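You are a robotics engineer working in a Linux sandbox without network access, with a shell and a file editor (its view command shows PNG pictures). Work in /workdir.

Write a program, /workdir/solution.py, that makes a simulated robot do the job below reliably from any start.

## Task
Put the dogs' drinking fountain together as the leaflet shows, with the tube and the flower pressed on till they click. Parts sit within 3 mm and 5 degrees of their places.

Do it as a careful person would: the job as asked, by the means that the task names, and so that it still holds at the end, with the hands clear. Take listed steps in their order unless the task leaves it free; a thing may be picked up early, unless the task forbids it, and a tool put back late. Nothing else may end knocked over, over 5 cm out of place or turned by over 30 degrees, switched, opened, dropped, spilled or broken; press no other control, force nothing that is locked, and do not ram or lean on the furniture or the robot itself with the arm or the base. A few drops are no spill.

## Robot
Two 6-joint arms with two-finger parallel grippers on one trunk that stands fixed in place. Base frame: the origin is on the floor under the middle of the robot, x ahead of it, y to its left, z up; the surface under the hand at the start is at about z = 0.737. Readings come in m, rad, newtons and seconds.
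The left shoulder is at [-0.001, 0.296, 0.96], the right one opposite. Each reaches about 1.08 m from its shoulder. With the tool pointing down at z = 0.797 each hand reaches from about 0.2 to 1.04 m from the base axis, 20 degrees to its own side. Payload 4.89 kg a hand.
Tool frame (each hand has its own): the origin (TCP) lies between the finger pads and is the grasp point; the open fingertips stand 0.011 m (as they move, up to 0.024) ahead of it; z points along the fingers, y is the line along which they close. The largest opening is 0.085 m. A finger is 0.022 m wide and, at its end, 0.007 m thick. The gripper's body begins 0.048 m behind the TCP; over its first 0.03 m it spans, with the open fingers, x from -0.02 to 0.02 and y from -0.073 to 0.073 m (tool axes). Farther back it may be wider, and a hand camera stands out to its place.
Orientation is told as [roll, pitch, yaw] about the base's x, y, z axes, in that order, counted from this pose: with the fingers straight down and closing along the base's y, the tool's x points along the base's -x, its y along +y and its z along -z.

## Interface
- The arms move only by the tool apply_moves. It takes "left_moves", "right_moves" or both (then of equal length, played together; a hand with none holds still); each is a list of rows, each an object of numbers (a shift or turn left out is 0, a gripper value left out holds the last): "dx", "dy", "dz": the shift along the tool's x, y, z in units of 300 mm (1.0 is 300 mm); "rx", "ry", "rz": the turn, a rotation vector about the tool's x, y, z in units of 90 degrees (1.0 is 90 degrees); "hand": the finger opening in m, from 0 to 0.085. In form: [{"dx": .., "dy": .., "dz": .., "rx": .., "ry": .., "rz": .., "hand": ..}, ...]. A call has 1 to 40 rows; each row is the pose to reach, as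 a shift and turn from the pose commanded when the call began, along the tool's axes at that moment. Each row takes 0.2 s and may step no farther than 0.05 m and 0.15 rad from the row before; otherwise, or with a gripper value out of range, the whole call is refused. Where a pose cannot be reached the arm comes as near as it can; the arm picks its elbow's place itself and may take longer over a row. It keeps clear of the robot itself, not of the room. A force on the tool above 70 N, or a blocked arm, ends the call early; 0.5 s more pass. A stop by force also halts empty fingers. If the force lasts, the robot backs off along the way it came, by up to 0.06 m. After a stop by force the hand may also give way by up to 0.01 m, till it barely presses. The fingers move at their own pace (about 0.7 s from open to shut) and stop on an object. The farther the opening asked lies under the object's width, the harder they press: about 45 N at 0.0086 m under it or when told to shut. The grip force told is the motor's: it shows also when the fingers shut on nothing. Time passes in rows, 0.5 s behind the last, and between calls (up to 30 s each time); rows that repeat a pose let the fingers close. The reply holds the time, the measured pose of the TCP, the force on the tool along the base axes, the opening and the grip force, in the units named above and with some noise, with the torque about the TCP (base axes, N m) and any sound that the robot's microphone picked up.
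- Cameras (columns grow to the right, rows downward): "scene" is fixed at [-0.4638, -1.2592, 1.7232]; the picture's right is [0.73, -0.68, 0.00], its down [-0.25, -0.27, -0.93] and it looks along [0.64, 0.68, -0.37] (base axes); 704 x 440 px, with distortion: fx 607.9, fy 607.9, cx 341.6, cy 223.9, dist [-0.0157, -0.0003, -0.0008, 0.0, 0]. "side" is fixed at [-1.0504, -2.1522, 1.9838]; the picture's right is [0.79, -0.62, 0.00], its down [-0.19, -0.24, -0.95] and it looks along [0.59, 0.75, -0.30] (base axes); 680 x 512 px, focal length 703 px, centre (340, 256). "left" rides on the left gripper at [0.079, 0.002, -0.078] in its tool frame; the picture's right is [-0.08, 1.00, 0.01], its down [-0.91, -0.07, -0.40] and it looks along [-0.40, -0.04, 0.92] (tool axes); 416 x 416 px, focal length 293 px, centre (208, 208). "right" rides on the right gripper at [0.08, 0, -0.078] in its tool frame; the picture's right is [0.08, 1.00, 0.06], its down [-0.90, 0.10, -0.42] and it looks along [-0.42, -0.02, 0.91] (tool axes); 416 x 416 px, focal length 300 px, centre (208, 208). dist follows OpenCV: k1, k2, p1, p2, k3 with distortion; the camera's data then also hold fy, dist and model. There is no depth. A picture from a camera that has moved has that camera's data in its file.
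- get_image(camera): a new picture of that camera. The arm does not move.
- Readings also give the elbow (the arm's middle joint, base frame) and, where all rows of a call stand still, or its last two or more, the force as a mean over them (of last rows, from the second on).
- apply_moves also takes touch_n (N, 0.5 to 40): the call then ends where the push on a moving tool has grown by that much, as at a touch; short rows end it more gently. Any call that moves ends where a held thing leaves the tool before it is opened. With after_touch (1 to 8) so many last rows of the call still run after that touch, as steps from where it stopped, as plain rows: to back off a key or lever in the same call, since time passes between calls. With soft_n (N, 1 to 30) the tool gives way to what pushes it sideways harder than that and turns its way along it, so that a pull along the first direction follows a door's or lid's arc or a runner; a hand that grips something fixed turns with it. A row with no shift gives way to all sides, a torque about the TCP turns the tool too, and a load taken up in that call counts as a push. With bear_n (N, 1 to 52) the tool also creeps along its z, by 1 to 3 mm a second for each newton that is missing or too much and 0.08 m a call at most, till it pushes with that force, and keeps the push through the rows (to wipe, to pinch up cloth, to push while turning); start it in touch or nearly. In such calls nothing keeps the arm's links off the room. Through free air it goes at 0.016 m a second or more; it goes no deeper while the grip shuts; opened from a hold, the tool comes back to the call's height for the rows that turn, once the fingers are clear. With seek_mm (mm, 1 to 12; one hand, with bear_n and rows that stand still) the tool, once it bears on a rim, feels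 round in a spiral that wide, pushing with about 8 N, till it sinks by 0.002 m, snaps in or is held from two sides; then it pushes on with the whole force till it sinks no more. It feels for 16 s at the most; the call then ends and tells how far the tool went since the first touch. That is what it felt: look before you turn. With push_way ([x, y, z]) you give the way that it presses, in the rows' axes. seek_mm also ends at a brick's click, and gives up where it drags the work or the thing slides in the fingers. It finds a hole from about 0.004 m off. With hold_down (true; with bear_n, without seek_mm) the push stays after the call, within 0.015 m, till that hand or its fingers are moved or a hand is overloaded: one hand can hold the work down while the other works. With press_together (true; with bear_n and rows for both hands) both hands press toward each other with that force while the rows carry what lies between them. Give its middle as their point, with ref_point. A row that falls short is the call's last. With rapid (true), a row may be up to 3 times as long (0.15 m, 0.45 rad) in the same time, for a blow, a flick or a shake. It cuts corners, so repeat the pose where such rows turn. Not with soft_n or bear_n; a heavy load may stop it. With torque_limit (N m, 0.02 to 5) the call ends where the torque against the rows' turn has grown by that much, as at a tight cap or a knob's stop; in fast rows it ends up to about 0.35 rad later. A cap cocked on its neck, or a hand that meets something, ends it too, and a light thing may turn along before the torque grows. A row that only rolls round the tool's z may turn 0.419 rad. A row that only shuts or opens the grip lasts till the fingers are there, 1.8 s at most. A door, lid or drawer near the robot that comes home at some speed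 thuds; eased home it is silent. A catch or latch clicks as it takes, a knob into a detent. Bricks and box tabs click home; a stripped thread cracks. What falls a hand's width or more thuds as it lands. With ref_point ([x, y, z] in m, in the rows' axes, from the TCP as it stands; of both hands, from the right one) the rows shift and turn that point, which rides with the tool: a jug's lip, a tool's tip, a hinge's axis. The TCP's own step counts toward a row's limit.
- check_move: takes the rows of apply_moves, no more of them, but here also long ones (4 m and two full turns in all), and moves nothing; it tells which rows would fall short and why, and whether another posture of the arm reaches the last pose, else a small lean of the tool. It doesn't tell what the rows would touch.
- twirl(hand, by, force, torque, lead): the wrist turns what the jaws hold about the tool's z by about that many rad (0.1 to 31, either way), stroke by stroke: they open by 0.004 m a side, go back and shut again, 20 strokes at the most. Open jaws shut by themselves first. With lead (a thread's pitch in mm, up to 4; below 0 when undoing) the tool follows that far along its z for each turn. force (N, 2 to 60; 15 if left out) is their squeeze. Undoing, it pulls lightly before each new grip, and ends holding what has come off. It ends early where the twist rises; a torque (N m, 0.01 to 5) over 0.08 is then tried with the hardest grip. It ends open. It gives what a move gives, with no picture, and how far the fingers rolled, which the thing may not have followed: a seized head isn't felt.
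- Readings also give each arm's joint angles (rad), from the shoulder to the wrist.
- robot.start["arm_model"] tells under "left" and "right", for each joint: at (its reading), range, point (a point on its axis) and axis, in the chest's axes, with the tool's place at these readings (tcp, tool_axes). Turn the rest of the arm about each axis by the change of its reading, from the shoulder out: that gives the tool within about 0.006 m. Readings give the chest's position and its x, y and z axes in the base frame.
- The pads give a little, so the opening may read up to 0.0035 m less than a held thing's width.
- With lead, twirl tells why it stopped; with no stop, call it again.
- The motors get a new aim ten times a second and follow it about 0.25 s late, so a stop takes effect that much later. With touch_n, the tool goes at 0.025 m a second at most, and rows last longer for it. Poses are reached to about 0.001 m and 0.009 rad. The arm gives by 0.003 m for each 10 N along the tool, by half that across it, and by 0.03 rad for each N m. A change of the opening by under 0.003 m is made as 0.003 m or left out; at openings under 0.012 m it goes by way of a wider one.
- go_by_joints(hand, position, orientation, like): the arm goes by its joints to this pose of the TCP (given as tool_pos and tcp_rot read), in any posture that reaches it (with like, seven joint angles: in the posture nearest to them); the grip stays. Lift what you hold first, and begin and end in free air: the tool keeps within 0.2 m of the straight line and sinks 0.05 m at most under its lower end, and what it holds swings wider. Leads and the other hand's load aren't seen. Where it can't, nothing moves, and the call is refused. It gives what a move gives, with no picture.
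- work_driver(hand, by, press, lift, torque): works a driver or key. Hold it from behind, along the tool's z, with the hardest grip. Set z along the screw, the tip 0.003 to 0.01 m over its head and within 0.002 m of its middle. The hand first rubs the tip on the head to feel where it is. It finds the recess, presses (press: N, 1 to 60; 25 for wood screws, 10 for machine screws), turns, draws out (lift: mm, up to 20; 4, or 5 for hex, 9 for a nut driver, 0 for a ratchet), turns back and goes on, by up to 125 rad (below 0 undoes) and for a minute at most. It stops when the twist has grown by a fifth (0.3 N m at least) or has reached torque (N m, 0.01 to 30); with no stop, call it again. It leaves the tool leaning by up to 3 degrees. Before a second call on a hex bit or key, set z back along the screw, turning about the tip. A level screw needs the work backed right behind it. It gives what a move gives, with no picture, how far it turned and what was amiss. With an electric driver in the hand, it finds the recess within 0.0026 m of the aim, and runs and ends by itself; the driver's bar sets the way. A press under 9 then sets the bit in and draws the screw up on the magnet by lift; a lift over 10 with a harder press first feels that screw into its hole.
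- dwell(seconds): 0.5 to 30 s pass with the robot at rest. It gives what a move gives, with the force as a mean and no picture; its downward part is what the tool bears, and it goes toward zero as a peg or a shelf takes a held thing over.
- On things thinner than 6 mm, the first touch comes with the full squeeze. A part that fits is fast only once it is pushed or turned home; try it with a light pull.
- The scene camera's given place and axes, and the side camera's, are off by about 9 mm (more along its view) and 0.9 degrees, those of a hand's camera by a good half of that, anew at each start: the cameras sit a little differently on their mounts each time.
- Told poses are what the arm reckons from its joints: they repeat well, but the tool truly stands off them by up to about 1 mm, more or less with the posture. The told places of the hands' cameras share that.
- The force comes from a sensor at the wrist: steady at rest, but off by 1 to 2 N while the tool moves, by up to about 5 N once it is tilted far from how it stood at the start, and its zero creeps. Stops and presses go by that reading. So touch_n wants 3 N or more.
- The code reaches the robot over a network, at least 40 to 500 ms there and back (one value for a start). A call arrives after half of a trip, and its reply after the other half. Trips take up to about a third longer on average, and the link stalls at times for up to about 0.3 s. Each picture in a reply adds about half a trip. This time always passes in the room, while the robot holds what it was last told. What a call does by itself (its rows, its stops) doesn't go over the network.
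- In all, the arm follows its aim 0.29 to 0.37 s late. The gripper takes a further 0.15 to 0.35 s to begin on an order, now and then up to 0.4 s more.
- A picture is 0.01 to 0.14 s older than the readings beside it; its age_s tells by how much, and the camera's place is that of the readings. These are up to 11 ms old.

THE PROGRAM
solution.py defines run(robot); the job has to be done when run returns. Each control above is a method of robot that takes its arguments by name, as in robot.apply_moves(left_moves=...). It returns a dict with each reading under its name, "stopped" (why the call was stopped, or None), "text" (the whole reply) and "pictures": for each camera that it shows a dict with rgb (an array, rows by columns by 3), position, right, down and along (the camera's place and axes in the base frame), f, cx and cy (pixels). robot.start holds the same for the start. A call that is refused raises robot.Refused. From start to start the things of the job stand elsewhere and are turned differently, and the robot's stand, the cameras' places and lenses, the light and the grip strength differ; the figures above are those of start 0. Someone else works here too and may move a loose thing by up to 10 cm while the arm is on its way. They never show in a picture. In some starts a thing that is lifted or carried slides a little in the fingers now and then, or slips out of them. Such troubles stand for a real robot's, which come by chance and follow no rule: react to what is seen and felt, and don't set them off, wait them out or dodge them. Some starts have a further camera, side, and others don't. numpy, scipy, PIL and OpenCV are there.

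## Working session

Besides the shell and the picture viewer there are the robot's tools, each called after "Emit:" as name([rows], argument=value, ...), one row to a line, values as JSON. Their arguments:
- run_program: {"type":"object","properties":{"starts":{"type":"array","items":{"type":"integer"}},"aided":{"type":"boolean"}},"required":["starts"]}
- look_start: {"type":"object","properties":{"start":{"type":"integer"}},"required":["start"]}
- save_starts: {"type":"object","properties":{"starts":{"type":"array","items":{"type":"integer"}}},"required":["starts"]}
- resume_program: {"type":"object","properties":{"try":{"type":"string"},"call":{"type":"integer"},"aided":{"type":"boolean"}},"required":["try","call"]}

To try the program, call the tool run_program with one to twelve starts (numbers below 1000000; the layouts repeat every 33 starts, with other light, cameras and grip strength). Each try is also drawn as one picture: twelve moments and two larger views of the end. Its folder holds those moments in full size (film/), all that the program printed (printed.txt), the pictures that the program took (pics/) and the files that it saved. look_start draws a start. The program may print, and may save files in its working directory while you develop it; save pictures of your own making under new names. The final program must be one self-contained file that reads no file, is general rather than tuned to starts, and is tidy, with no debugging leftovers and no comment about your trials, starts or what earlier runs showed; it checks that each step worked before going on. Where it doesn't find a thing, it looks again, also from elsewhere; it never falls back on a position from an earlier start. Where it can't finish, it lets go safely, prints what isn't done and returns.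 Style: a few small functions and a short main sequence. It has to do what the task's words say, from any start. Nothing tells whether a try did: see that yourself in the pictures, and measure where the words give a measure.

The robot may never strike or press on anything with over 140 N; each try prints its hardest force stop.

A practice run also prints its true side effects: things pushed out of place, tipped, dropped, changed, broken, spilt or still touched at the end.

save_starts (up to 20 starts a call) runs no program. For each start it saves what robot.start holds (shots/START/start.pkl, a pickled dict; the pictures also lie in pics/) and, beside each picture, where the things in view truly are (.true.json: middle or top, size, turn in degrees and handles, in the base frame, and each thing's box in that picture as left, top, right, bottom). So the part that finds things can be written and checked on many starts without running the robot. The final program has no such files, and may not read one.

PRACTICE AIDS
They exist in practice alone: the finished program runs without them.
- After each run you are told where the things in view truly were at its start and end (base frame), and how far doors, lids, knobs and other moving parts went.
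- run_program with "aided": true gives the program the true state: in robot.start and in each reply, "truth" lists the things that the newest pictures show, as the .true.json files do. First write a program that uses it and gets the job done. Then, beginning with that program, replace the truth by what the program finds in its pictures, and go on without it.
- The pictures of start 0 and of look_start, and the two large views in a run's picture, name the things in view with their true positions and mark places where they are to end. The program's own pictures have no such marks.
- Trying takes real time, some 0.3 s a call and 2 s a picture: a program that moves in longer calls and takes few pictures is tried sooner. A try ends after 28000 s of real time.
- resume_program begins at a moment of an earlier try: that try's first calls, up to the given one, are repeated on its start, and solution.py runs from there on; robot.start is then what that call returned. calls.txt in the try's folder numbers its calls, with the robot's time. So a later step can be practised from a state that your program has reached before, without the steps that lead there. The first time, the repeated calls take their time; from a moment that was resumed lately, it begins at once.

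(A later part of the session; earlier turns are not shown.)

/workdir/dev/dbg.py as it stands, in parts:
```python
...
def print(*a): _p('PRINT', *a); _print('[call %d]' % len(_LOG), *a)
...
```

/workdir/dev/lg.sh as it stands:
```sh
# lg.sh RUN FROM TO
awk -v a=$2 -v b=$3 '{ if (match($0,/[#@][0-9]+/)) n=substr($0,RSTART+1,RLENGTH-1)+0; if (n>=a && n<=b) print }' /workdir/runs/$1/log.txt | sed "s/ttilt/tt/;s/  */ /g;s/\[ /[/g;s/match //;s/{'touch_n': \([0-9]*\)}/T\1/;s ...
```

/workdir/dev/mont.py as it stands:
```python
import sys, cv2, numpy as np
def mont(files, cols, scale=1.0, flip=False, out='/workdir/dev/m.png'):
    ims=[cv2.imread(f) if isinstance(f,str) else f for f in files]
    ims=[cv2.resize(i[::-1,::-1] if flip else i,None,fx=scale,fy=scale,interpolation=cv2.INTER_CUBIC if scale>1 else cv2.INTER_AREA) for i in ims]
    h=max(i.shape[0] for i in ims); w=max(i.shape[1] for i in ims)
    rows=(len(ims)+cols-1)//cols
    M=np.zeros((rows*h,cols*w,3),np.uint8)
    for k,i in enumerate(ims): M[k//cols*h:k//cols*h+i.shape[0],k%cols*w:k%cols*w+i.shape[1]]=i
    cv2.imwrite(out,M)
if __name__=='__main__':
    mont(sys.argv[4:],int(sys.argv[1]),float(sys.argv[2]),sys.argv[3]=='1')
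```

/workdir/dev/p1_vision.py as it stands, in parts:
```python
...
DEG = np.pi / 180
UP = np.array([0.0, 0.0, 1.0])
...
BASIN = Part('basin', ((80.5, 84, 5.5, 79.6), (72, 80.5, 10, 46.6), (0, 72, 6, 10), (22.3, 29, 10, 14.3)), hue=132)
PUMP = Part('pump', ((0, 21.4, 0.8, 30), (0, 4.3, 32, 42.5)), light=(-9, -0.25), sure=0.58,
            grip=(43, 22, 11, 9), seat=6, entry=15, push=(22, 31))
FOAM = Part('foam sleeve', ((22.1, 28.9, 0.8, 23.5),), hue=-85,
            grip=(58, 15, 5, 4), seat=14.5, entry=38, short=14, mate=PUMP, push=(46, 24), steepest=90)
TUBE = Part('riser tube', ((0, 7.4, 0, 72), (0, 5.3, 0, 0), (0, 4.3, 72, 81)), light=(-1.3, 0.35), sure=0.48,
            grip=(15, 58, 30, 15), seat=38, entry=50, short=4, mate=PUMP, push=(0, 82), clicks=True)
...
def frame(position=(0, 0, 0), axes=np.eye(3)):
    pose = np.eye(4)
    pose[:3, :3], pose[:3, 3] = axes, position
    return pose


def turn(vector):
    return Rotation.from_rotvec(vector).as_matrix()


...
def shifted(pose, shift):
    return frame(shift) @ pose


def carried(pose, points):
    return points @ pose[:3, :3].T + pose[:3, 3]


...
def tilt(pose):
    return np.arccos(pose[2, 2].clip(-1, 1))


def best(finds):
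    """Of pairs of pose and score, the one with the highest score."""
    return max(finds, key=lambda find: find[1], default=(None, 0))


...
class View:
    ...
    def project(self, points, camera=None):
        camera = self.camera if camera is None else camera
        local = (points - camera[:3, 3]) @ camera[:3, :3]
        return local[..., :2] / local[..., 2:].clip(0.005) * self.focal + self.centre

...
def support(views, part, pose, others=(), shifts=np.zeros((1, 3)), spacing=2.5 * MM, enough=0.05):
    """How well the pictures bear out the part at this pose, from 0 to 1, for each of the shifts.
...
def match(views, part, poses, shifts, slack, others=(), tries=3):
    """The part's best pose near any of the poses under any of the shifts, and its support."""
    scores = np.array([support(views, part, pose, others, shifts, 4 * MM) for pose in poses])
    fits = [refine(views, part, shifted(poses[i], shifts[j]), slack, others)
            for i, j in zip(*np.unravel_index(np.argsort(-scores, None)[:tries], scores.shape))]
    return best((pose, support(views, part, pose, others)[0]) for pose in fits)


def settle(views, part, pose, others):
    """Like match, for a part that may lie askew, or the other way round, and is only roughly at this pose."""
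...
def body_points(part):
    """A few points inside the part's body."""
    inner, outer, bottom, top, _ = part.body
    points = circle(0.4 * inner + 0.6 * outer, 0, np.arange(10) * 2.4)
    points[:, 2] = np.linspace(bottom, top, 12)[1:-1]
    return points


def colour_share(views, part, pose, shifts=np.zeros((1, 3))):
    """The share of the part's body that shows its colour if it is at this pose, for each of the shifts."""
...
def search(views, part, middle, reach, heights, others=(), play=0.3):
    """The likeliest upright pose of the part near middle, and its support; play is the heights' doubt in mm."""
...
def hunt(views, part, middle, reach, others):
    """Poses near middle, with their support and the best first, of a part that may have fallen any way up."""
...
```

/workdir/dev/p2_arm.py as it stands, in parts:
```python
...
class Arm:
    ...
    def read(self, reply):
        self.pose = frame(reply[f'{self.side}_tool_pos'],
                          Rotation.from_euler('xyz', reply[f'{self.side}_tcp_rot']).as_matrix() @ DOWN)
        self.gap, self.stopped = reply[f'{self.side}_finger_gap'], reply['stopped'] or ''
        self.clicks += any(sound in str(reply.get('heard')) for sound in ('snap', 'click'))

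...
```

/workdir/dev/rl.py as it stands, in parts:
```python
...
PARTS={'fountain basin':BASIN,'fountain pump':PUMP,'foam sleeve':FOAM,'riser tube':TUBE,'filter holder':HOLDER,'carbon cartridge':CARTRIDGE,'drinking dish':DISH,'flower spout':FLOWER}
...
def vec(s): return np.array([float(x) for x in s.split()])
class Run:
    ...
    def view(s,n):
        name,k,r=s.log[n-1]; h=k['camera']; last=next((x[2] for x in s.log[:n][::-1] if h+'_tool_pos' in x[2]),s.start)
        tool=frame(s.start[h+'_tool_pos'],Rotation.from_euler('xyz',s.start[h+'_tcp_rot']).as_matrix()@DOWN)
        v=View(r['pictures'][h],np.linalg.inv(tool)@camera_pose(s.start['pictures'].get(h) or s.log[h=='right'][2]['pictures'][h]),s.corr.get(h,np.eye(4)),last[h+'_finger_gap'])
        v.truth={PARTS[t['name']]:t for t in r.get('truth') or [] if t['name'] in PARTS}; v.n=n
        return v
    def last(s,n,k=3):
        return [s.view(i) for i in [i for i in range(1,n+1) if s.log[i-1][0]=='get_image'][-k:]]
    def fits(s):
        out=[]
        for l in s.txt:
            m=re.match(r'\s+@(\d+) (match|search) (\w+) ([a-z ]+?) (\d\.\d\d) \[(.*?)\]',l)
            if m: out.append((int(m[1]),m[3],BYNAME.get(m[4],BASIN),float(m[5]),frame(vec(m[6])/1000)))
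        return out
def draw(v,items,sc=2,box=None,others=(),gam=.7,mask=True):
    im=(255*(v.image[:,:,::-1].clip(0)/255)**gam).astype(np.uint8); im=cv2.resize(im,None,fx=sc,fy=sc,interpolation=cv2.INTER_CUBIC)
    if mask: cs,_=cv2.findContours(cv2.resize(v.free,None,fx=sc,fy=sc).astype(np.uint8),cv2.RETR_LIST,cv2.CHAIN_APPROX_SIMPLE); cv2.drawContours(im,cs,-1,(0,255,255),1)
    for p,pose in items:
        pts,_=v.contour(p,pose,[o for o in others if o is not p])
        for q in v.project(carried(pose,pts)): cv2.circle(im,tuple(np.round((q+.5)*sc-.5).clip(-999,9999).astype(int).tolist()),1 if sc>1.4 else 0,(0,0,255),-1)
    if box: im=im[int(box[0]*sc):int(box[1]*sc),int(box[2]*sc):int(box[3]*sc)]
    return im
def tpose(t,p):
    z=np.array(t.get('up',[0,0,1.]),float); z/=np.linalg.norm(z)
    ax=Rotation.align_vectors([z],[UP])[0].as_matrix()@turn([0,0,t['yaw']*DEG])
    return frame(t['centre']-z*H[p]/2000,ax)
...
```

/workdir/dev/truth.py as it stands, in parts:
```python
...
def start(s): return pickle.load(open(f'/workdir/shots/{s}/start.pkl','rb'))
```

```bash
cd /workdir/dev; sh lg.sh 021_start35 95 290 | grep -E "hunt|search|choose" | head -70; cat > a8.py <<'E'
from rl import *
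r=Run('021_start35'); ims=[]
ns=[i for i in range(96,125) if r.log[i-1][0]=='get_image'][:8]
for n in ns: ims.append(draw(r.view(n),[],sc=1,mask=False,gam=.9))
print(ns); mont(ims,4)
E
python3 a8.py
```

```text
 @105 search guesses riser tube 0.28 [668.6 -320.1 743.1] tilt 0.0 err [-108.4 -144.1 35.1] tt 90
 @105 hunt guesses riser tube 0.44 [684. -255.6 744.7] tilt 91.1 err [-52.3 -84.9 -5.1] tt 90
 @113 search relocate riser tube 0.06 [698.6 -262.1 743.1] tilt 0.0 err [-78.4 -86.1 35.1] tt 90
 @113 hunt relocate riser tube 0.33 [688.2 -268.1 746.5] tilt 78.0 err [-48.7 -91.7 6. ] tt 90
 @122 search relocate riser tube -0.01 [889. -387.7 743.1] tilt 0.0 err [112. -211.7 35.1] tt 90
 @122 hunt relocate riser tube 0.30 [919. -310.7 746.5] tilt 44.4 err [123.7 -156.8 26.8] tt 90
 @129 search guesses riser tube 0.28 [671.7 -300.9 735.1] tilt 0.0 err [-105.3 -124.9 27.1] tt 90
 @129 hunt guesses riser tube 0.39 [761.1 -265.3 743.7] tilt 92.5 err [-56.7 -85.7 -7.1] tt 90
 @137 search relocate riser tube 0.07 [990. -306.1 743.1] tilt 0.0 err [213. -130.1 35.1] tt 90
 @137 hunt relocate riser tube 0.36 [996.4 -274.9 735.7] tilt 60.5 err [210.5 -133.4 6.8] tt 90
 @145 search guesses riser tube 0.28 [987.9 31.9 743.1] tilt 0.0 err [210.9 207.9 35.1] tt 90
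 @145 hunt guesses riser tube 0.41 [989.7 30.4 741.4] tilt 16.3 err [216.2 217.4 31.8] tt 90
 @153 search relocate riser tube 0.13 [1006.7 27.3 743.1] tilt 0.0 err [229.7 203.3 35.1] tt 90
 @153 hunt relocate riser tube 0.33 [992.5 34.7 747.3] tilt 27.3 err [234.3 210.4 34.7] tt 90
 @163 search relocate riser tube 0.07 [987.2 -42. 743.1] tilt 0.0 err [210.2 134. 35.1] tt 90
 @163 hunt relocate riser tube 0.32 [983.4 -79.8 742.2] tilt 89.9 err [205.7 137.2 -6.8] tt 90
 @173 search relocate riser tube 0.13 [997.2 23.8 735.1] tilt 0.0 err [220.2 199.8 27.1] tt 90
 @173 hunt relocate riser tube 0.33 [1037.5 28.4 784.9] tilt 122.8 err [226.2 208.3 13.7] tt 90
 @181 search guesses riser tube 0.26 [734.9 -362.6 735.1] tilt 0.0 err [-42.1 -186.6 27.1] tt 90
 @181 hunt guesses riser tube 0.43 [1040.6 -238. 755.2] tilt 75.3 err [233.1 -87.4 16.6] tt 90
 @189 search relocate riser tube 0.11 [1013.1 -261.5 743.1] tilt 0.0 err [236.1 -85.5 35.1] tt 90
 @189 hunt relocate riser tube 0.33 [994.9 -310.4 741.1] tilt 90.8 err [217.3 -93.4 -8.5] tt 90
 @198 search relocate riser tube 0.09 [1018. -297.9 735.1] tilt 0.0 err [241. -121.9 27.1] tt 90
 @198 hunt relocate riser tube 0.33 [964.4 -253.7 793.9] tilt 134.7 err [203.4 -102.1 16.1] tt 90
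 @205 search guesses riser tube 0.20 [791.2 -264.2 735.1] tilt 0.0 err [14.2 -88.2 27.1] tt 90
 @205 hunt guesses riser tube 0.44 [660.9 -507.4 737.6] tilt 89.4 err [-111.4 -290.7 -11. ] tt 90
 @213 search relocate riser tube 0.00 [665.2 -486.5 743.1] tilt 0.0 err [-111.8 -310.5 35.1] tt 90
 @213 hunt relocate riser tube 0.40 [670. -417.9 738.9] tilt 87.7 err [-112.9 -282.4 -8.5] tt 90
 @222 search relocate riser tube 0.10 [633.6 -304.3 743.1] tilt 0.0 err [-143.4 -128.3 35.1] tt 90
 @222 hunt relocate riser tube 0.47 [684.3 -268.8 747.1] tilt 88.5 err [-98.4 -133.4 -0.8] tt 90
 @231 search relocate riser tube -0.01 [679.8 -366.8 743.1] tilt 0.0 err [-97.2 -190.8 35.1] tt 90
 @231 hunt relocate riser tube 0.43 [670.5 -420.8 737.1] tilt 89.9 err [-101.7 -204.1 -11.8] tt 90
 @240 search relocate riser tube 0.02 [664.1 -486.2 743.1] tilt 0.0 err [-112.9 -310.2 35.1] tt 90
 @240 hunt relocate riser tube 0.40 [658.5 -502. 740.8] tilt 92.8 err [-112.4 -285.5 -10.2] tt 90
 @247 search guesses riser tube 0.16 [649.7 176.6 735.1] tilt 0.0 err [-127.3 352.6 27.1] tt 90
 @247 hunt guesses riser tube 0.40 [650. 22.5 761.2] tilt 104.6 err [-123.2 238. 1.9] tt 90
 @256 search relocate riser tube -0.02 [642.2 83.8 735.1] tilt 0.0 err [-134.8 259.8 27.1] tt 90
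 @256 hunt relocate riser tube 0.41 [657.7 119.7 741.6] tilt 90.8 err [-120.5 254.7 -7.9] tt 90
 @265 search relocate riser tube 0.00 [636.8 129.8 735.1] tilt 0.0 err [-140.2 305.8 27.1] tt 90
 @265 hunt relocate riser tube 0.40 [658.9 174.3 743.4] tilt 92.1 err [-119.1 309.3 -7. ] tt 90
 @275 search relocate riser tube -0.02 [794.7 -156.8 735.1] tilt 0.0 err [17.7 19.2 27.1] tt 90
 @275 hunt relocate riser tube 0.29 [797.1 -186.1 749.6] tilt 88.8 err [-18.2 4.3 1.4] tt 90
 @285 search relocate riser tube -0.01 [634.5 141.2 743.1] tilt 0.0 err [-142.5 317.2 35.1] tt 90
 @285 hunt relocate riser tube 0.42 [660.3 180.1 740.2] tilt 90.8 err [-117.8 315.1 -9.3] tt 90
 @285 choose_route bring riser tube relay cost 159 right lean -90 gap 23 goal tilt 55
[99, 101, 103, 105, 107, 110, 113, 116]
```

View /workdir/dev/m.png

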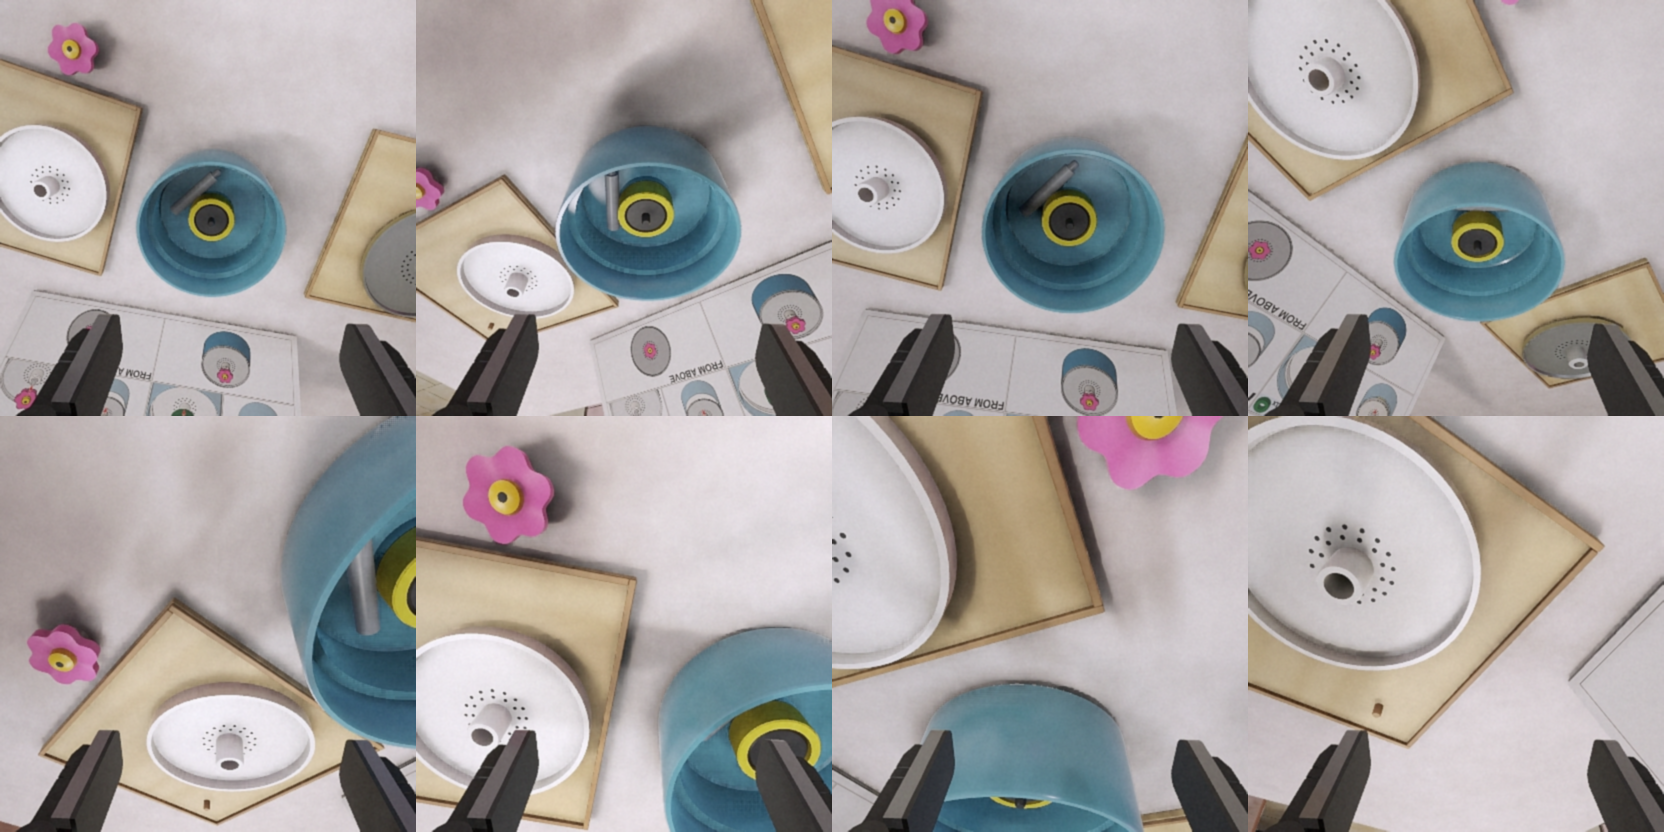

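```bash
cd /workdir/dev && cat > a10.py <<'E'
from rl import *
import time,os
jobs=[]
for d in sorted(glob.glob('/workdir/runs/02[01]_*')):
    L=[l for l in open(d+'/log.txt') if re.match(r'\s+@(\d+) hunt (relocate|guesses) riser tube',l)][:14]
    if L: jobs.append((d,L))
for d,L in jobs[int(sys.argv[1])::2]:
    r=Run(os.path.basename(d))
    for l in L[:14 if '35' in d else 3]:
        m=re.match(r'\s+@(\d+) hunt (\w+) [a-z ]+? (\d\.\d\d) \[(.*?)\] tilt (\S+) err \[(.*?)\] ttilt (\S+)',l)
        p=TUBE; vs=r.last(int(m[1]))
        B=[f for f in r.fits() if f[0]<=int(m[1]) and f[1]=='sight_fountain'][-1][4]
        T={}
        for _,_,rep in r.log[:int(m[1])]:
            for t in rep.get('truth') or []:
                if t['name'] in PARTS: T[PARTS[t['name']]]=t
        oth=[q for q in T if q is not p]
        for q in oth: q.pose=shifted(B,q.seat*UP) if q in (BASIN,PUMP,FOAM) else shifted(tpose(T[q],q),-.0005*UP)
        c=T[p]['centre']+vec(m[6])/1000
        pose,s=hunt(vs,p,np.r_[c[:2],B[2,3]],.03,oth)[0]
        sh=support(vs,p,pose,oth,np.outer([-.012,-.006,.006,.012],pose[:3,2]))
        print(d[-11:],m[1],m[2],'old',m[3],'new %.2f tilt %.0f'%(s,tilt(pose)/DEG),'true',m[7],'err %.0f'%(np.linalg.norm(carried(pose,.041*UP)-T[p]['centre'])*1000),sh,'drop %.2f'%(s-sh.mean()),flush=True)
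E
OMP_NUM_THREADS=1 python3 a10.py 0 > o0.txt & cd /workdir/dev; sleep 1; OMP_NUM_THREADS=1 python3 a10.py 1 > o1.txt; wait; cat o0.txt o1.txt
```

```text
020_start21 106 relocate old 0.60 new 0.60 tilt 0 true 0 err 1 [0.4  0.48 0.39 0.32] drop 0.20
020_start49 130 guesses old 0.40 new 0.58 tilt 89 true 90 err 2 [0.3  0.34 0.35 0.35] drop 0.25
020_start49 138 relocate old 0.55 new 0.55 tilt 89 true 90 err 1 [0.24 0.27 0.35 0.37] drop 0.25
020_start49 157 guesses old 0.52 new 0.52 tilt 90 true 90 err 1 [0.31 0.34 0.31 0.26] drop 0.22
021_start35 105 guesses old 0.44 new 0.42 tilt 88 true 90 err 100 [0.24 0.29 0.34 0.26] drop 0.14
021_start35 113 relocate old 0.33 new 0.34 tilt 78 true 90 err 104 [0.15 0.28 0.19 0.18] drop 0.14
021_start35 122 relocate old 0.30 new 0.31 tilt 133 true 90 err 196 [0.3  0.3  0.33 0.31] drop 0.00
021_start35 129 guesses old 0.39 new 0.44 tilt 86 true 90 err 101 [0.25 0.3  0.41 0.32] drop 0.12
021_start35 137 relocate old 0.36 new 0.40 tilt 136 true 90 err 246 [0.36 0.4  0.4  0.4 ] drop 0.02
021_start35 145 guesses old 0.41 new 0.45 tilt 58 true 90 err 313 [0.22 0.33 0.29 0.2 ] drop 0.19
021_start35 153 relocate old 0.33 new 0.35 tilt 30 true 90 err 316 [0.26 0.3  0.25 0.27] drop 0.08
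021_start35 163 relocate old 0.32 new 0.33 tilt 87 true 90 err 242 [0.31 0.33 0.33 0.33] drop 0.01
021_start35 173 relocate old 0.33 new 0.35 tilt 56 true 90 err 314 [0.15 0.17 0.16 0.12] drop 0.20
021_start35 181 guesses old 0.43 new 0.45 tilt 136 true 90 err 242 [0.45 0.46 0.42 0.38] drop 0.02
021_start35 189 relocate old 0.33 new 0.32 tilt 91 true 90 err 238 [0.34 0.32 0.33 0.31] drop -0.00
021_start35 198 relocate old 0.33 new 0.33 tilt 150 true 90 err 240 [0.28 0.31 0.35 0.35] drop 0.01
021_start35 205 guesses old 0.44 new 0.47 tilt 58 true 90 err 313 [0.49 0.47 0.43 0.42] drop 0.01
021_start35 213 relocate old 0.40 new 0.40 tilt 89 true 90 err 298 [0.37 0.39 0.4  0.4 ] drop 0.01
020_start38 135 relocate old 0.43 new 0.45 tilt 75 true 87 err 252 [0.44 0.44 0.45 0.44] drop 0.01
020_start38 135 guesses old 0.48 new 0.62 tilt 87 true 87 err 1 [0.2  0.23 0.33 0.32] drop 0.35
020_start38 144 relocate old 0.67 new 0.67 tilt 87 true 87 err 1 [0.34 0.38 0.34 0.31] drop 0.33
021_start21 108 relocate old 0.59 new 0.59 tilt 0 true 0 err 2 [0.39 0.44 0.35 0.3 ] drop 0.22
021_start38 194 relocate old 0.42 new 0.40 tilt 60 true 89 err 257 [0.43 0.39 0.38 0.36] drop 0.02
021_start38 194 guesses old 0.43 new 0.47 tilt 76 true 89 err 10 [0.41 0.45 0.46 0.41] drop 0.04
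021_start38 203 relocate old 0.67 new 0.67 tilt 89 true 89 err 1 [0.36 0.35 0.32 0.32] drop 0.33
```

```bash
cd /workdir/dev && cat > a8.py <<'E'
from rl import *
r=Run('021_start35'); vs=[r.view(n) for n in (99,101,103)]
B=[f for f in r.fits() if f[0]<=100 and f[1]=='sight_fountain'][-1][4]
oth=[BASIN,PUMP,FOAM]
for q in oth: q.pose=shifted(B,q.seat*UP)
c=np.array([.777,-.176,.749]); F=[]
for h in range(0,360,8):
    ax=turn(h*DEG*UP)@turn((0,np.pi/2,0)); P=frame(c-ax[:,2]*.041,ax); F.append((P,support(vs,TUBE,P,oth)[0]))
P,s=settle(vs,TUBE,best(F)[0],oth); print(B[:3,3],s,tilt(P)/DEG,carried(P,.041*UP)*1000,[colour_share([v],TUBE,P) for v in vs],[support([v],TUBE,P,oth) for v in vs])
for v in vs:
    logs=np.log(v.image+4); light=logs.mean(2); tint=logs-light[...,None]; R,G,Bl=np.moveaxis(tint-np.median(tint[v.free>0],axis=0),2,0); col=R-G+1j*(Bl-(R+G)/2); light-=np.median(light[v.free>0])
    px=v.project(carried(P,body_points(TUBE))).round().astype(int); print(abs(col[px[:,1],px[:,0]]),light[px[:,1],px[:,0]])
print([(round(s,2),carried(p,.041*UP)*1000) for p,s in hunt([vs[0],vs[2]],TUBE,B[:3,3],.18,oth)[:4]])
E
python3 a8.py
```

```text
[ 0.8  -0.15  0.74] 0.47710113444982605 90.97389787211674 [ 777.27 -175.83  747.3 ] [array([0.87], dtype=float32), array([0.78], dtype=float32), array([0.68], dtype=float32)] [array([0.35]), array([0.54]), array([0.34])]
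[0.07 0.08 0.07 0.06 0.03 0.03 0.06 0.05 0.06 0.05] [-0.83 -0.98 -1.01 -1.04 -0.79 -0.71 -0.89 -0.79 -0.67 -0.61]
[0.08 0.09 0.44 0.07 0.07 0.07 0.09 0.06 0.06 0.05] [-0.28 -0.14 -0.56 -0.12 -0.26 -0.48 -0.29 -0.47 -0.08 -0.14]
[0.11 0.11 0.08 0.09 0.04 0.03 0.08 0.06 0.07 0.05] [-1.76 -1.74 -1.27 -1.16 -0.65 -0.6  -0.88 -0.56 -0.64 -0.5 ]
[(np.float64(0.44), array([ 965.43, -293.55,  772.31])), (np.float64(0.4), array([961.75, -86.47, 772.95])), (np.float64(0.38), array([ 776.03, -180.57,  789.26])), (np.float64(0.33), array([ 982.  , -300.71,  757.6 ]))]
```

```bash
cd /workdir/dev && sh lg.sh 021_start38 92 110 | grep -v "^#.*travel"; sh lg.sh 021_start38 120 135 | grep -E "hunt|choose"; echo; sh lg.sh 021_start40 126 144 | grep -v "^#.*travel"; sh lg.sh 021_start40 150 175 | grep -E "hunt|choose"; cat > a8.py <<'E'
from rl import *
ims=[]
for name,n in (('021_start38',104),('021_start40',139)):
    r=Run(name)
    for v in r.last(n,3): ims.append(draw(v,[],sc=1,mask=False,gam=.9))
mont(ims,3)
E
python3 a8.py
```

```text
#92 r move<cross [826.1 121.5 859.6] [-0.1 -19.9 -2.3] F [0.3 0.7 0. ] gap 76.3 0N head pan, tilt: [-0.265, 0.728]
 @93 sight foam sleeve 0.81 [865.1 120.9 739.9] tilt 0.0 err [-0.9 -0.1 -0.1] tt 0
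 @93 sight foam sleeve 0.81 [865. 121. 739.9] tilt 0.0 err [-1. -0. -0.1] tt 0
#94 r feel<pick<bring [845.8 121.6 807.1] [-0.1 -19.9 -2.8] F [-0.4 0.1 -0.1] gap 76.3 0N T5 head pan, tilt: [-0.265, 0.728]
 @95 sight foam sleeve 0.74 [864.9 121.1 739.9] tilt 0.0 err [-1.1 0.1 -0.1] tt 0
 @95 sight foam sleeve 0.83 [865. 121. 739.9] tilt 0.0 err [-1. 0. -0.1] tt 0
#96 r feel<pick<bring [856.6 121. 777.2] [-0.1 -19.8 -1.8] F [-0.4 0.3 0.2] gap 76.3 0N T5 head pan, tilt: [-0.265, 0.728]
 @97 sight foam sleeve 0.75 [864.6 121.2 739.9] tilt 0.0 err [-1.4 0.2 -0.1] tt 0
 @97 sight foam sleeve 0.84 [864.8 121.1 739.9] tilt 0.0 err [-1.2 0.1 -0.1] tt 0
#98 r feel<pick<bring [859.7 120.7 766.3] [-0.1 -19.8 -2.3] F [-0.8 0.6 0.3] gap 76.3 0N T5 head pan, tilt: [-0.265, 0.728]
#99 r set_gap<pick<bring [860.2 121.5 766.7] [-0.1 -19.8 -2.3] F [-0.6 0. 1.2] gap 54.8 1N head pan, tilt: [-0.265, 0.728]
 @100 pick foam sleeve 0.64 [864.9 121.2 739.9] tilt 0.0 err [-1.1 0.2 -0.1] tt 0
#101 r move<carry [860.2 121.2 831.4] [0. -19.9 -2.3] F [-0.3 0.2 -0.1] gap 53.9 0N stopped in row 4: the held thing left the tool
#102 r move<move [860.6 121.2 868.5] [-0.1 -19.8 -2.3] F [0.2 0. -0.8] gap 53.9 0N head pan, tilt: [-0.265, 0.728]
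#103 r move<carry [788.3 -211.3 868.8] [0. -19.7 0.1] F [-1. 0.7 0. ] gap 53.9 0N head pan, tilt: [-0.265, 0.728]
 @104 check_grip foam sleeve 0.47 [800. -211.3 835.4] tilt 25.7 err [-60.8 -331.6 94.2] tt 0
 @104 check_grip foam sleeve 0.01 [792.9 -211.4 841.9] tilt 0.2 err [-73.1 -331.4 101.9] tt 0
PRINT Trouble: the foam sleeve has slipped; putting the foam sleeve back
#105 r move<carry [788.4 -211.1 868.5] [-0.1 -19.7 0.1] F [-0.4 0.5 0.2] gap 53.9 0N head pan, tilt: [-0.265, 0.728]
#106 r move<carry [860.4 121.8 869.1] [-0.2 -19.8 -2.3] F [-0.5 0.2 -0.3] gap 53.9 0N head pan, tilt: [-0.265, 0.728]
 @107 check_grip foam sleeve 0.58 [874.6 121.2 861.1] tilt 16.3 err [11.9 0.6 120.6] tt 0
 @107 check_grip foam sleeve 0.03 [865.4 121.6 842.2] tilt 0.1 err [-0.6 1.6 102.2] tt 0
PRINT Trouble: the foam sleeve has slipped
#108 r set_gap<let_go<persist [860.8 121.5 869.1] [-0.1 -19.9 -2.3] F [-0.2 0. -0.4] gap 66.0 0N head pan, tilt: [-0.265, 0.728]
#109 r move<let_go [856.9 118.7 921.3] [-0.1 -19.8 -2.3] F [-0.4 -0.2 -0.6] gap 66.0 0N head pan, tilt: [-0.265, 0.728]
#110 r move<cross [670.3 -226.1 1019. ] [0. -0.1 5.5] F [-0.2 0.5 -0.2] gap 85.1 0N head pan, tilt: [-0.265, 0.728]
 @126 hunt relocate foam sleeve 0.89 [865.3 119.1 739.3] tilt 0.8 err [-0.8 -1. -0.7] tt 0
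 @126 choose_route bring foam sleeve relay cost 86 left lean 0 gap 76 goal tilt 0

#126 l move<cross [797.4 114.1 936.4] [0. -14.9 49.2] F [-1.2 0.4 -0.1] gap 85.3 0N 
#127 l move<cross [809.7 132.3 878.8] [0.1 -9.9 14.6] F [-0.2 -0.1 1. ] gap 76.3 0N 
 @128 sight foam sleeve 0.78 [827.9 137.4 754.3] tilt 0.0 err [-0.1 -0.6 -0.7] tt 0
 @128 sight foam sleeve 0.78 [827.9 137.3 754.3] tilt 0.0 err [-0.1 -0.7 -0.7] tt 0
#129 l feel<pick<bring [818.7 135.1 822.9] [0.1 -9.9 14.6] F [0.3 0.5 0.7] gap 76.3 0N T5 
 @130 sight foam sleeve 0.75 [827.8 137.4 754.3] tilt 0.0 err [-0.2 -0.6 -0.7] tt 0
 @130 sight foam sleeve 0.81 [827.8 137.4 754.3] tilt 0.0 err [-0.2 -0.6 -0.7] tt 0
#131 l feel<pick<bring [824. 136.1 791.7] [0.1 -9.9 14.1] F [0.1 0.5 0.4] gap 76.3 0N T5 
 @132 sight foam sleeve 0.67 [827.6 137.2 754.3] tilt 0.0 err [-0.4 -0.8 -0.7] tt 0
 @132 sight foam sleeve 0.80 [827.8 137.3 754.3] tilt 0.0 err [-0.2 -0.7 -0.7] tt 0
#133 l feel<pick<bring [825.6 136.5 779.9] [0.1 -9.9 14.6] F [0.2 0.3 0.3] gap 76.3 0N T5 
#134 l set_gap<pick<bring [825.8 136.5 779.7] [0.1 -9.9 14.6] F [0.2 0.3 0. ] gap 55.1 0N stopped in row 1: the held thing left the tool
#135 l set_gap<pick<bring [825.8 136.5 780. ] [0.1 -9.9 14.6] F [-0.1 0. 0.5] gap 54.7 0N 
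 @136 pick foam sleeve 0.60 [828.2 136.5 754.3] tilt 0.0 err [-0.8 -0.5 -0.7] tt 0
#137 l move<carry [825.7 136.8 881.8] [0. -10.2 14.6] F [0.3 0.3 -0.4] gap 54.4 0N 
#138 l move<carry [870.4 -35.2 881.5] [0.3 -10. -15.2] F [0.3 1. -0.3] gap 54.4 0N 
 @139 check_grip foam sleeve 0.37 [853.9 -31.3 861.2] tilt 23.4 err [30.5 -170.6 105.2] tt 0
 @139 check_grip foam sleeve -0.02 [872.3 -36.2 855.8] tilt 0.2 err [44.3 -174.2 100.8] tt 0
PRINT Trouble: the foam sleeve has slipped; putting the foam sleeve back
#140 l move<carry [871. -35.5 881.6] [0.2 -10.1 -15.2] F [0.4 0.9 -0.1] gap 54.4 0N 
#141 l move<carry [826. 136.8 882.1] [0. -9.7 14.6] F [-0.5 0. 0.2] gap 54.4 0N 
 @142 check_grip foam sleeve 0.20 [834.8 138.7 851.3] tilt 24.8 err [11.7 1.9 95.2] tt 0
 @142 check_grip foam sleeve 0.04 [828.1 136.9 855.9] tilt 0.3 err [0.2 -1.1 100.9] tt 0
PRINT Trouble: the foam sleeve has slipped
#143 l set_gap<let_go<persist [826. 136.3 881.8] [0.1 -9.6 14.5] F [-0.5 0.1 0. ] gap 66.2 0N 
#144 l move<let_go [825.8 136.5 936.1] [0.1 -9.6 14.5] F [0.7 0.9 -0.6] gap 66.2 0N 
 @162 hunt relocate foam sleeve 0.87 [828.1 137. 753.8] tilt 0.6 err [-0. -1.1 -1.2] tt 0
 @162 choose_route bring foam sleeve direct cost 60 right lean 15 gap 76 goal tilt 0
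```

View /workdir/dev/m.png

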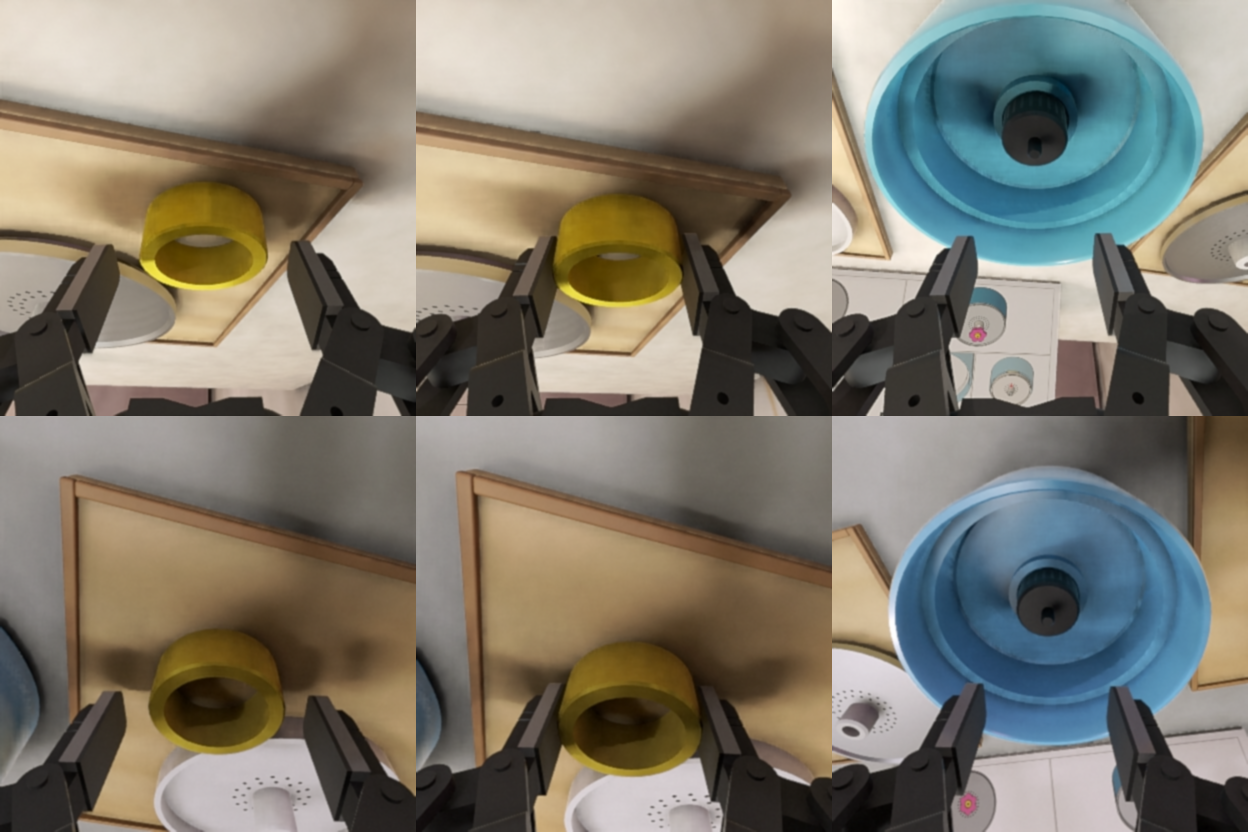

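```bash
cd /workdir/dev && cat > a11.py <<'E'
import pickle,glob,re,numpy as np,sys
for pat in sys.argv[1:]:
 for d in sorted(glob.glob('/workdir/runs/%s_*'%pat)):
    txt=open(d+'/log.txt').read(); ns=[int(m) for m in re.findall(r'@(\d+) match pick foam',txt)]
    if not ns: continue
    st,log=pickle.load(open(d+'/log.pkl','rb'))
    for n in ns:
        out=[]
        for i in range(n-2,min(n+11,len(log))):
            name,k,r=log[i]
            if name=='apply_moves':
                h='left' if 'left_moves' in k else 'right'
                if i>n and 'hand' in k[h+'_moves'][0]: break
                out.append('%.1f/%.1f%s'%(r[h+'_finger_gap']*1000,r[h+'_grasp_force'],'L' if 'left the tool' in (r['stopped'] or '') else 'T' if r['stopped'] else ''))
        nxt=re.search(r'choose_route bring riser',txt); seg=txt[txt.index('@%d match pick foam'%n):nxt.start() if nxt else None]
        print(d[-11:],n,h[0],' '.join(out),'PUSH' if 'push_home' in seg else '',re.findall(r'check_grip \w+ (SLID|SAME)',seg)[:2])
E
python3 a11.py 013 020 021
```

```text
013_start10 64 l 63.9/0.9 53.3/1.5 53.3/1.2 53.3/0.9 53.3/1.9 56.7/11.8T 57.3/13.3 57.3/13.4  ['SLID', 'SAME']
013_start11 68 l 54.8/1.7 54.8/0.8 54.8/0.8 54.8/0.9 54.8/1.4 57.2/9.4T  ['SAME', 'SAME']
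013_start12 61 l 52.7/1.7 52.7/1.0 52.7/1.2 52.7/0.9 52.7/1.0 56.4/11.3L 57.1/16.2 57.1/15.7  ['SAME', 'SAME']
013_start14 62 l 53.2/2.9 53.2/1.9L 52.8/1.4 52.8/1.4 52.8/1.5 52.8/1.4 56.1/11.3T  ['SAME', 'SAME']
013_start17 62 l 53.2/1.7 53.2/1.6 53.2/0.9 53.2/0.9 53.2/1.8 56.4/12.6T  ['SAME', 'SAME']
013_start18 61 l 53.3/2.2 53.5/1.7 53.3/1.0 53.3/1.7 53.3/1.6 54.7/5.3L  ['SLID', 'SAME']
/013_start2 61 l 56.2/2.3 54.7/1.0L 54.7/0.8 54.7/1.0 54.7/0.5 54.7/0.9 56.2/7.8  ['SLID', 'SAME']
/013_start3 62 l 53.2/1.4 53.2/1.5 53.2/1.3 53.2/1.3 53.2/1.4 57.4/21.2T 57.8/18.8 57.8/19.0  ['SAME', 'SAME']
/013_start4 60 r 54.7/1.4 54.7/0.7 54.7/0.8 54.4/1.2 54.4/1.3 56.0/4.2L 57.3/12.3T  ['SAME', 'SAME']
/013_start7 62 l 54.8/0.8 54.4/0.8 54.8/1.1 54.8/0.9 54.4/1.2 58.0/15.4 58.0/14.9  ['SAME', 'SAME']
/013_start9 61 l 54.9/1.2 54.9/1.1 54.9/0.8 54.9/1.2 54.9/0.7 57.7/12.7T  ['SAME', 'SAME']
020_start14 70 l 53.2/1.2 53.2/1.0 53.2/1.3 53.2/1.2 53.2/1.4 53.2/1.8 57.2/17.1L 58.1/22.4 58.1/23.1  ['SAME', 'SAME']
020_start21 63 l 54.7/1.5 54.7/1.1 54.7/1.1 54.7/1.4 54.7/1.6 54.7/1.5 57.1/8.4L 58.1/14.3 58.1/15.1  ['SAME', 'SAME']
020_start22 67 l 54.0/1.7 53.5/1.6 68.9/0.0  ['SAME', 'SLID']
020_start22 173 l 54.3/2.3 54.0/0.8 54.0/1.1 54.0/0.7 54.0/1.2L  ['SAME', 'SLID']
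020_start22 191 r 55.2/1.2 54.9/1.1 54.9/1.0 55.2/1.2 54.9/1.1 54.9/1.0 57.7/17.0  ['SLID', 'SAME']
020_start24 72 l 54.4/1.5 54.8/2.6 54.4/1.9 54.0/1.4 54.0/0.8 54.0/0.0 54.0/0.0T  ['SLID', 'SLID']
020_start30 67 l 54.7/1.6 54.7/0.8 54.7/1.1 54.7/1.1 54.7/1.9 54.7/0.8 57.6/11.9T  ['SAME', 'SAME']
020_start38 64 l 54.8/1.6 54.8/1.5  ['SAME', 'SAME']
020_start38 95 r 54.3/1.0 54.8/1.1 54.8/0.8 54.8/1.2 54.8/1.1 54.8/0.7 56.1/6.2T  ['SAME', 'SAME']
020_start49 67 l 53.2/1.0 53.2/1.3 68.4/0.1  ['SAME', 'SAME']
020_start49 98 r 54.0/1.4 54.0/1.1 53.6/1.7 54.0/1.2 54.0/1.2 53.6/1.4 56.2/10.4T  ['SAME', 'SAME']
021_start21 66 l 54.4/1.4 54.4/1.3 54.4/1.2 54.4/1.0 54.4/0.5 54.4/1.1 57.5/13.7T  ['SAME', 'SAME']
021_start22 70 l 53.5/1.5 53.5/1.7 68.3/0.0  ['SAME', 'SLID']
021_start22 101 r 52.9/1.4 52.9/1.4 52.4/1.3 52.9/1.3 52.9/1.9L  ['SAME', 'SLID']
021_start22 117 r 52.9/2.1 52.9/2.8 53.2/2.6 52.9/2.4 52.9/1.9 52.9/2.1 54.0/5.3L 56.0/10.2T  ['SLID', 'SLID']
021_start31 97 l 54.7/0.0 54.5/1.5L 54.5/0.8 54.5/1.2 54.5/1.1 54.5/1.5 54.5/1.3 57.6/15.0T  ['SAME', 'SAME']
021_start34 70 r 54.7/0.7 54.7/1.2 68.7/0.0  ['SAME', 'SAME']
021_start34 100 r 52.4/1.0 52.7/1.6 52.7/1.8 52.4/1.6 52.7/1.3 52.4/1.6 57.1/18.0T 57.5/17.6T  ['SAME', 'SAME']
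021_start35 70 l 54.0/0.8 54.0/1.0 54.0/1.2 54.0/1.4 54.0/1.3 54.0/0.7 57.6/15.5 57.6/15.4  ['SAME', 'SAME']
021_start36 70 l 53.7/1.6 53.7/1.4 53.7/1.1 53.7/1.4 53.7/0.9 53.7/1.0 57.5/19.4T  ['SAME', 'SAME']
021_start37 68 r 52.4/1.5 52.4/1.6 68.4/0.0  ['SAME', 'SAME']
021_start37 100 r 52.8/1.8 52.8/1.4 52.8/1.6 52.8/1.6 52.8/1.5 52.8/1.3 57.4/27.4T 58.1/22.7T  ['SAME', 'SAME']
021_start38 66 l 54.8/1.1 53.9/0.0L 53.9/0.1  ['SLID', 'SAME']
021_start38 100 r 54.8/0.9 53.9/0.2L 53.9/0.0 53.9/0.0 53.9/0.2 53.9/0.0  ['SLID', 'SAME']
021_start38 136 l 54.3/1.5 53.9/1.4 53.9/0.8 54.3/1.2 54.3/1.3  ['SLID', 'SAME']
021_start38 153 r 54.8/1.5 54.3/1.2 54.3/1.6 54.3/1.3 54.3/1.4 54.3/1.1 57.2/10.6T  ['SAME', 'SAME']
021_start39 72 l 53.8/1.9 53.1/1.4 53.1/1.0 53.1/1.2 53.1/1.0 53.1/1.1 57.0/11.9T 57.6/15.1  ['SLID', 'SAME']
021_start40 103 l 54.7/1.3 54.7/1.0 68.4/0.1  ['SAME', 'SAME']
021_start40 136 l 54.7/0.1 54.4/0.0 54.4/0.0 54.4/0.0 54.4/0.1  ['SAME', 'SAME']
021_start40 174 r 54.4/1.0 54.4/1.1 54.4/0.9 54.4/1.2 54.4/1.5 54.4/1.1 58.0/14.4T  ['SAME', 'SAME']
021_start41 70 l 52.4/1.9 52.9/1.1  ['SAME', 'SAME']
021_start41 102 l 52.9/1.7 52.9/0.9 52.9/0.7 52.9/1.6 52.9/1.6L  ['SAME', 'SAME']
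021_start41 119 r 54.8/1.5 54.3/0.7 54.3/0.6 54.3/0.7 54.3/1.3 54.3/1.0 58.1/17.5T  ['SAME', 'SAME']
021_start42 69 l 54.4/0.6 54.4/1.1 54.4/1.6 54.4/1.7 54.4/0.5 54.4/1.4 57.3/10.0L  ['SAME', 'SAME']
```

```bash
cd /workdir/dev && sh lg.sh 021_start36 262 380 | grep -E "hunt reloc|choose|carry|set_down|PRINT" | grep -v "check_grip flower"; grep -m1 "^#298" ../runs/021_start36/log.txt | cut -c100-500
```

```text
 @286 hunt relocate flower 0.61 [850.3 -264.7 772.7] tilt 89.9 err [-0.2 0.5 -0.3] tt 90
 @286 choose_route bring flower relay cost 309 right lean -60 gap 61 goal tilt 0
#297 r move<carry [852.8 -293.3 921.3] [-41.6 -23.3 132.8] F [3.6 -1.2 1.4] gap 54.0 50N head pan, tilt: [0.12, 0.777]
#298 r move<carry [576.7 83.9 909.2] [-6.4 51.4 118.9] F [-0.5 -1.6 -2.7] gap 54.0 51N right hand out of reach, approached as far as the arm can: row 17 (row 17: the arm 
PRINT Trouble: the right arm fell short; putting the flower back
#299 r move<carry [576.6 84. 914.5] [-6.4 51.3 118.8] F [-0.7 -1.7 -2.7] gap 54.0 51N head pan, tilt: [0.12, 0.777]
#300 r move<carry [853.1 -294. 920.7] [-41.8 -23.4 132.7] F [3.9 -1.1 1.7] gap 54.0 51N head pan, tilt: [0.12, 0.777]
 @301 check_grip carry SAME col 0.87 [851.1 -264.6 907.8] tilt 90.1 err [-0.3 0.5 -0.2] tt 90
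#302 r move<set_down [853.4 -294.1 824.1] [-41.8 -23.4 132.8] F [4.1 -1.3 1.9] gap 54.0 51N head pan, tilt: [0.12, 0.777]
#303 r feel<set_down<bring [853.4 -292.9 784.8] [-41.7 -23.4 132.8] F [4.1 -0.9 2.4] gap 54.0 50N T4 TOUCH head pan, tilt: [0.12, 0.777]
#304 r set_gap<let_go<set_down [853.4 -293. 785.2] [-41.7 -23.4 132.8] F [4.2 -0.9 3.3] gap 65.9 0N head pan, tilt: [0.12, 0.777]
PRINT Trouble: the flower has to be taken anew
 @323 hunt relocate flower 0.61 [891.8 -245.7 772.5] tilt 89.8 err [0.4 1.4 -0.5] tt 90
 @323 choose_route bring flower relay cost 108 right lean -75 gap 71 goal tilt 55
#334 r move<carry [899.8 -264.7 912.6] [-1.3 -15. 113.9] F [2.1 0.1 0.6] gap 53.2 51N head pan, tilt: [0.12, 0.777]
#335 r move<carry [539.8 113.7 919. ] [0.5 19.7 0.6] F [1.9 0.6 0.5] gap 53.2 51N head pan, tilt: [0.12, 0.777]
 @336 check_grip carry SAME col 0.79 [553.2 113.6 904. ] tilt 54.9 err [-1.3 0.5 0.1] tt 55
#337 r move<set_down [539.8 114.4 812.3] [0.9 19.6 0.4] F [1.8 0.5 0.9] gap 53.2 51N head pan, tilt: [0.12, 0.777]
#338 r feel<set_down<bring [540.5 114.3 774.4] [0.9 19.6 0.4] F [1.6 0.7 1.3] gap 53.2 51N T4 TOUCH head pan, tilt: [0.12, 0.777]
#339 r set_gap<let_go<set_down [540.5 114.3 774.3] [0.9 19.6 0.4] F [1.7 0.8 1.1] gap 65.1 0N head pan, tilt: [0.12, 0.777]
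 @357 hunt relocate flower 0.80 [555.6 111.3 746. ] tilt 0.1 err [-0.4 0.2 0. ] tt 0
 @357 choose_route bring flower direct cost 19 left lean 0 gap 71 goal tilt 0
#368 l move<carry [555.3 111. 906.8] [0.1 0.1 -6.1] F [-0.2 0.7 -1.3] gap 53.2 51N head pan, tilt: [0.12, 0.777]
#369 l move<carry [739. 113.4 906.9] [0.1 0.1 0.5] F [0.1 -0.2 -0.8] gap 53.2 51N head pan, tilt: [0.12, 0.777]
 @370 check_grip carry SAME col 0.70 [738.9 113.5 881.4] tilt 0.1 err [-0.1 0.5 -0.6] tt 0
ght hand out of reach, approached as far as the arm can: row 17 (row 17: the arm would meet the other arm; short by 0.025 m and 0.087 rad) head pan, tilt: [0.12, 0.777]
```

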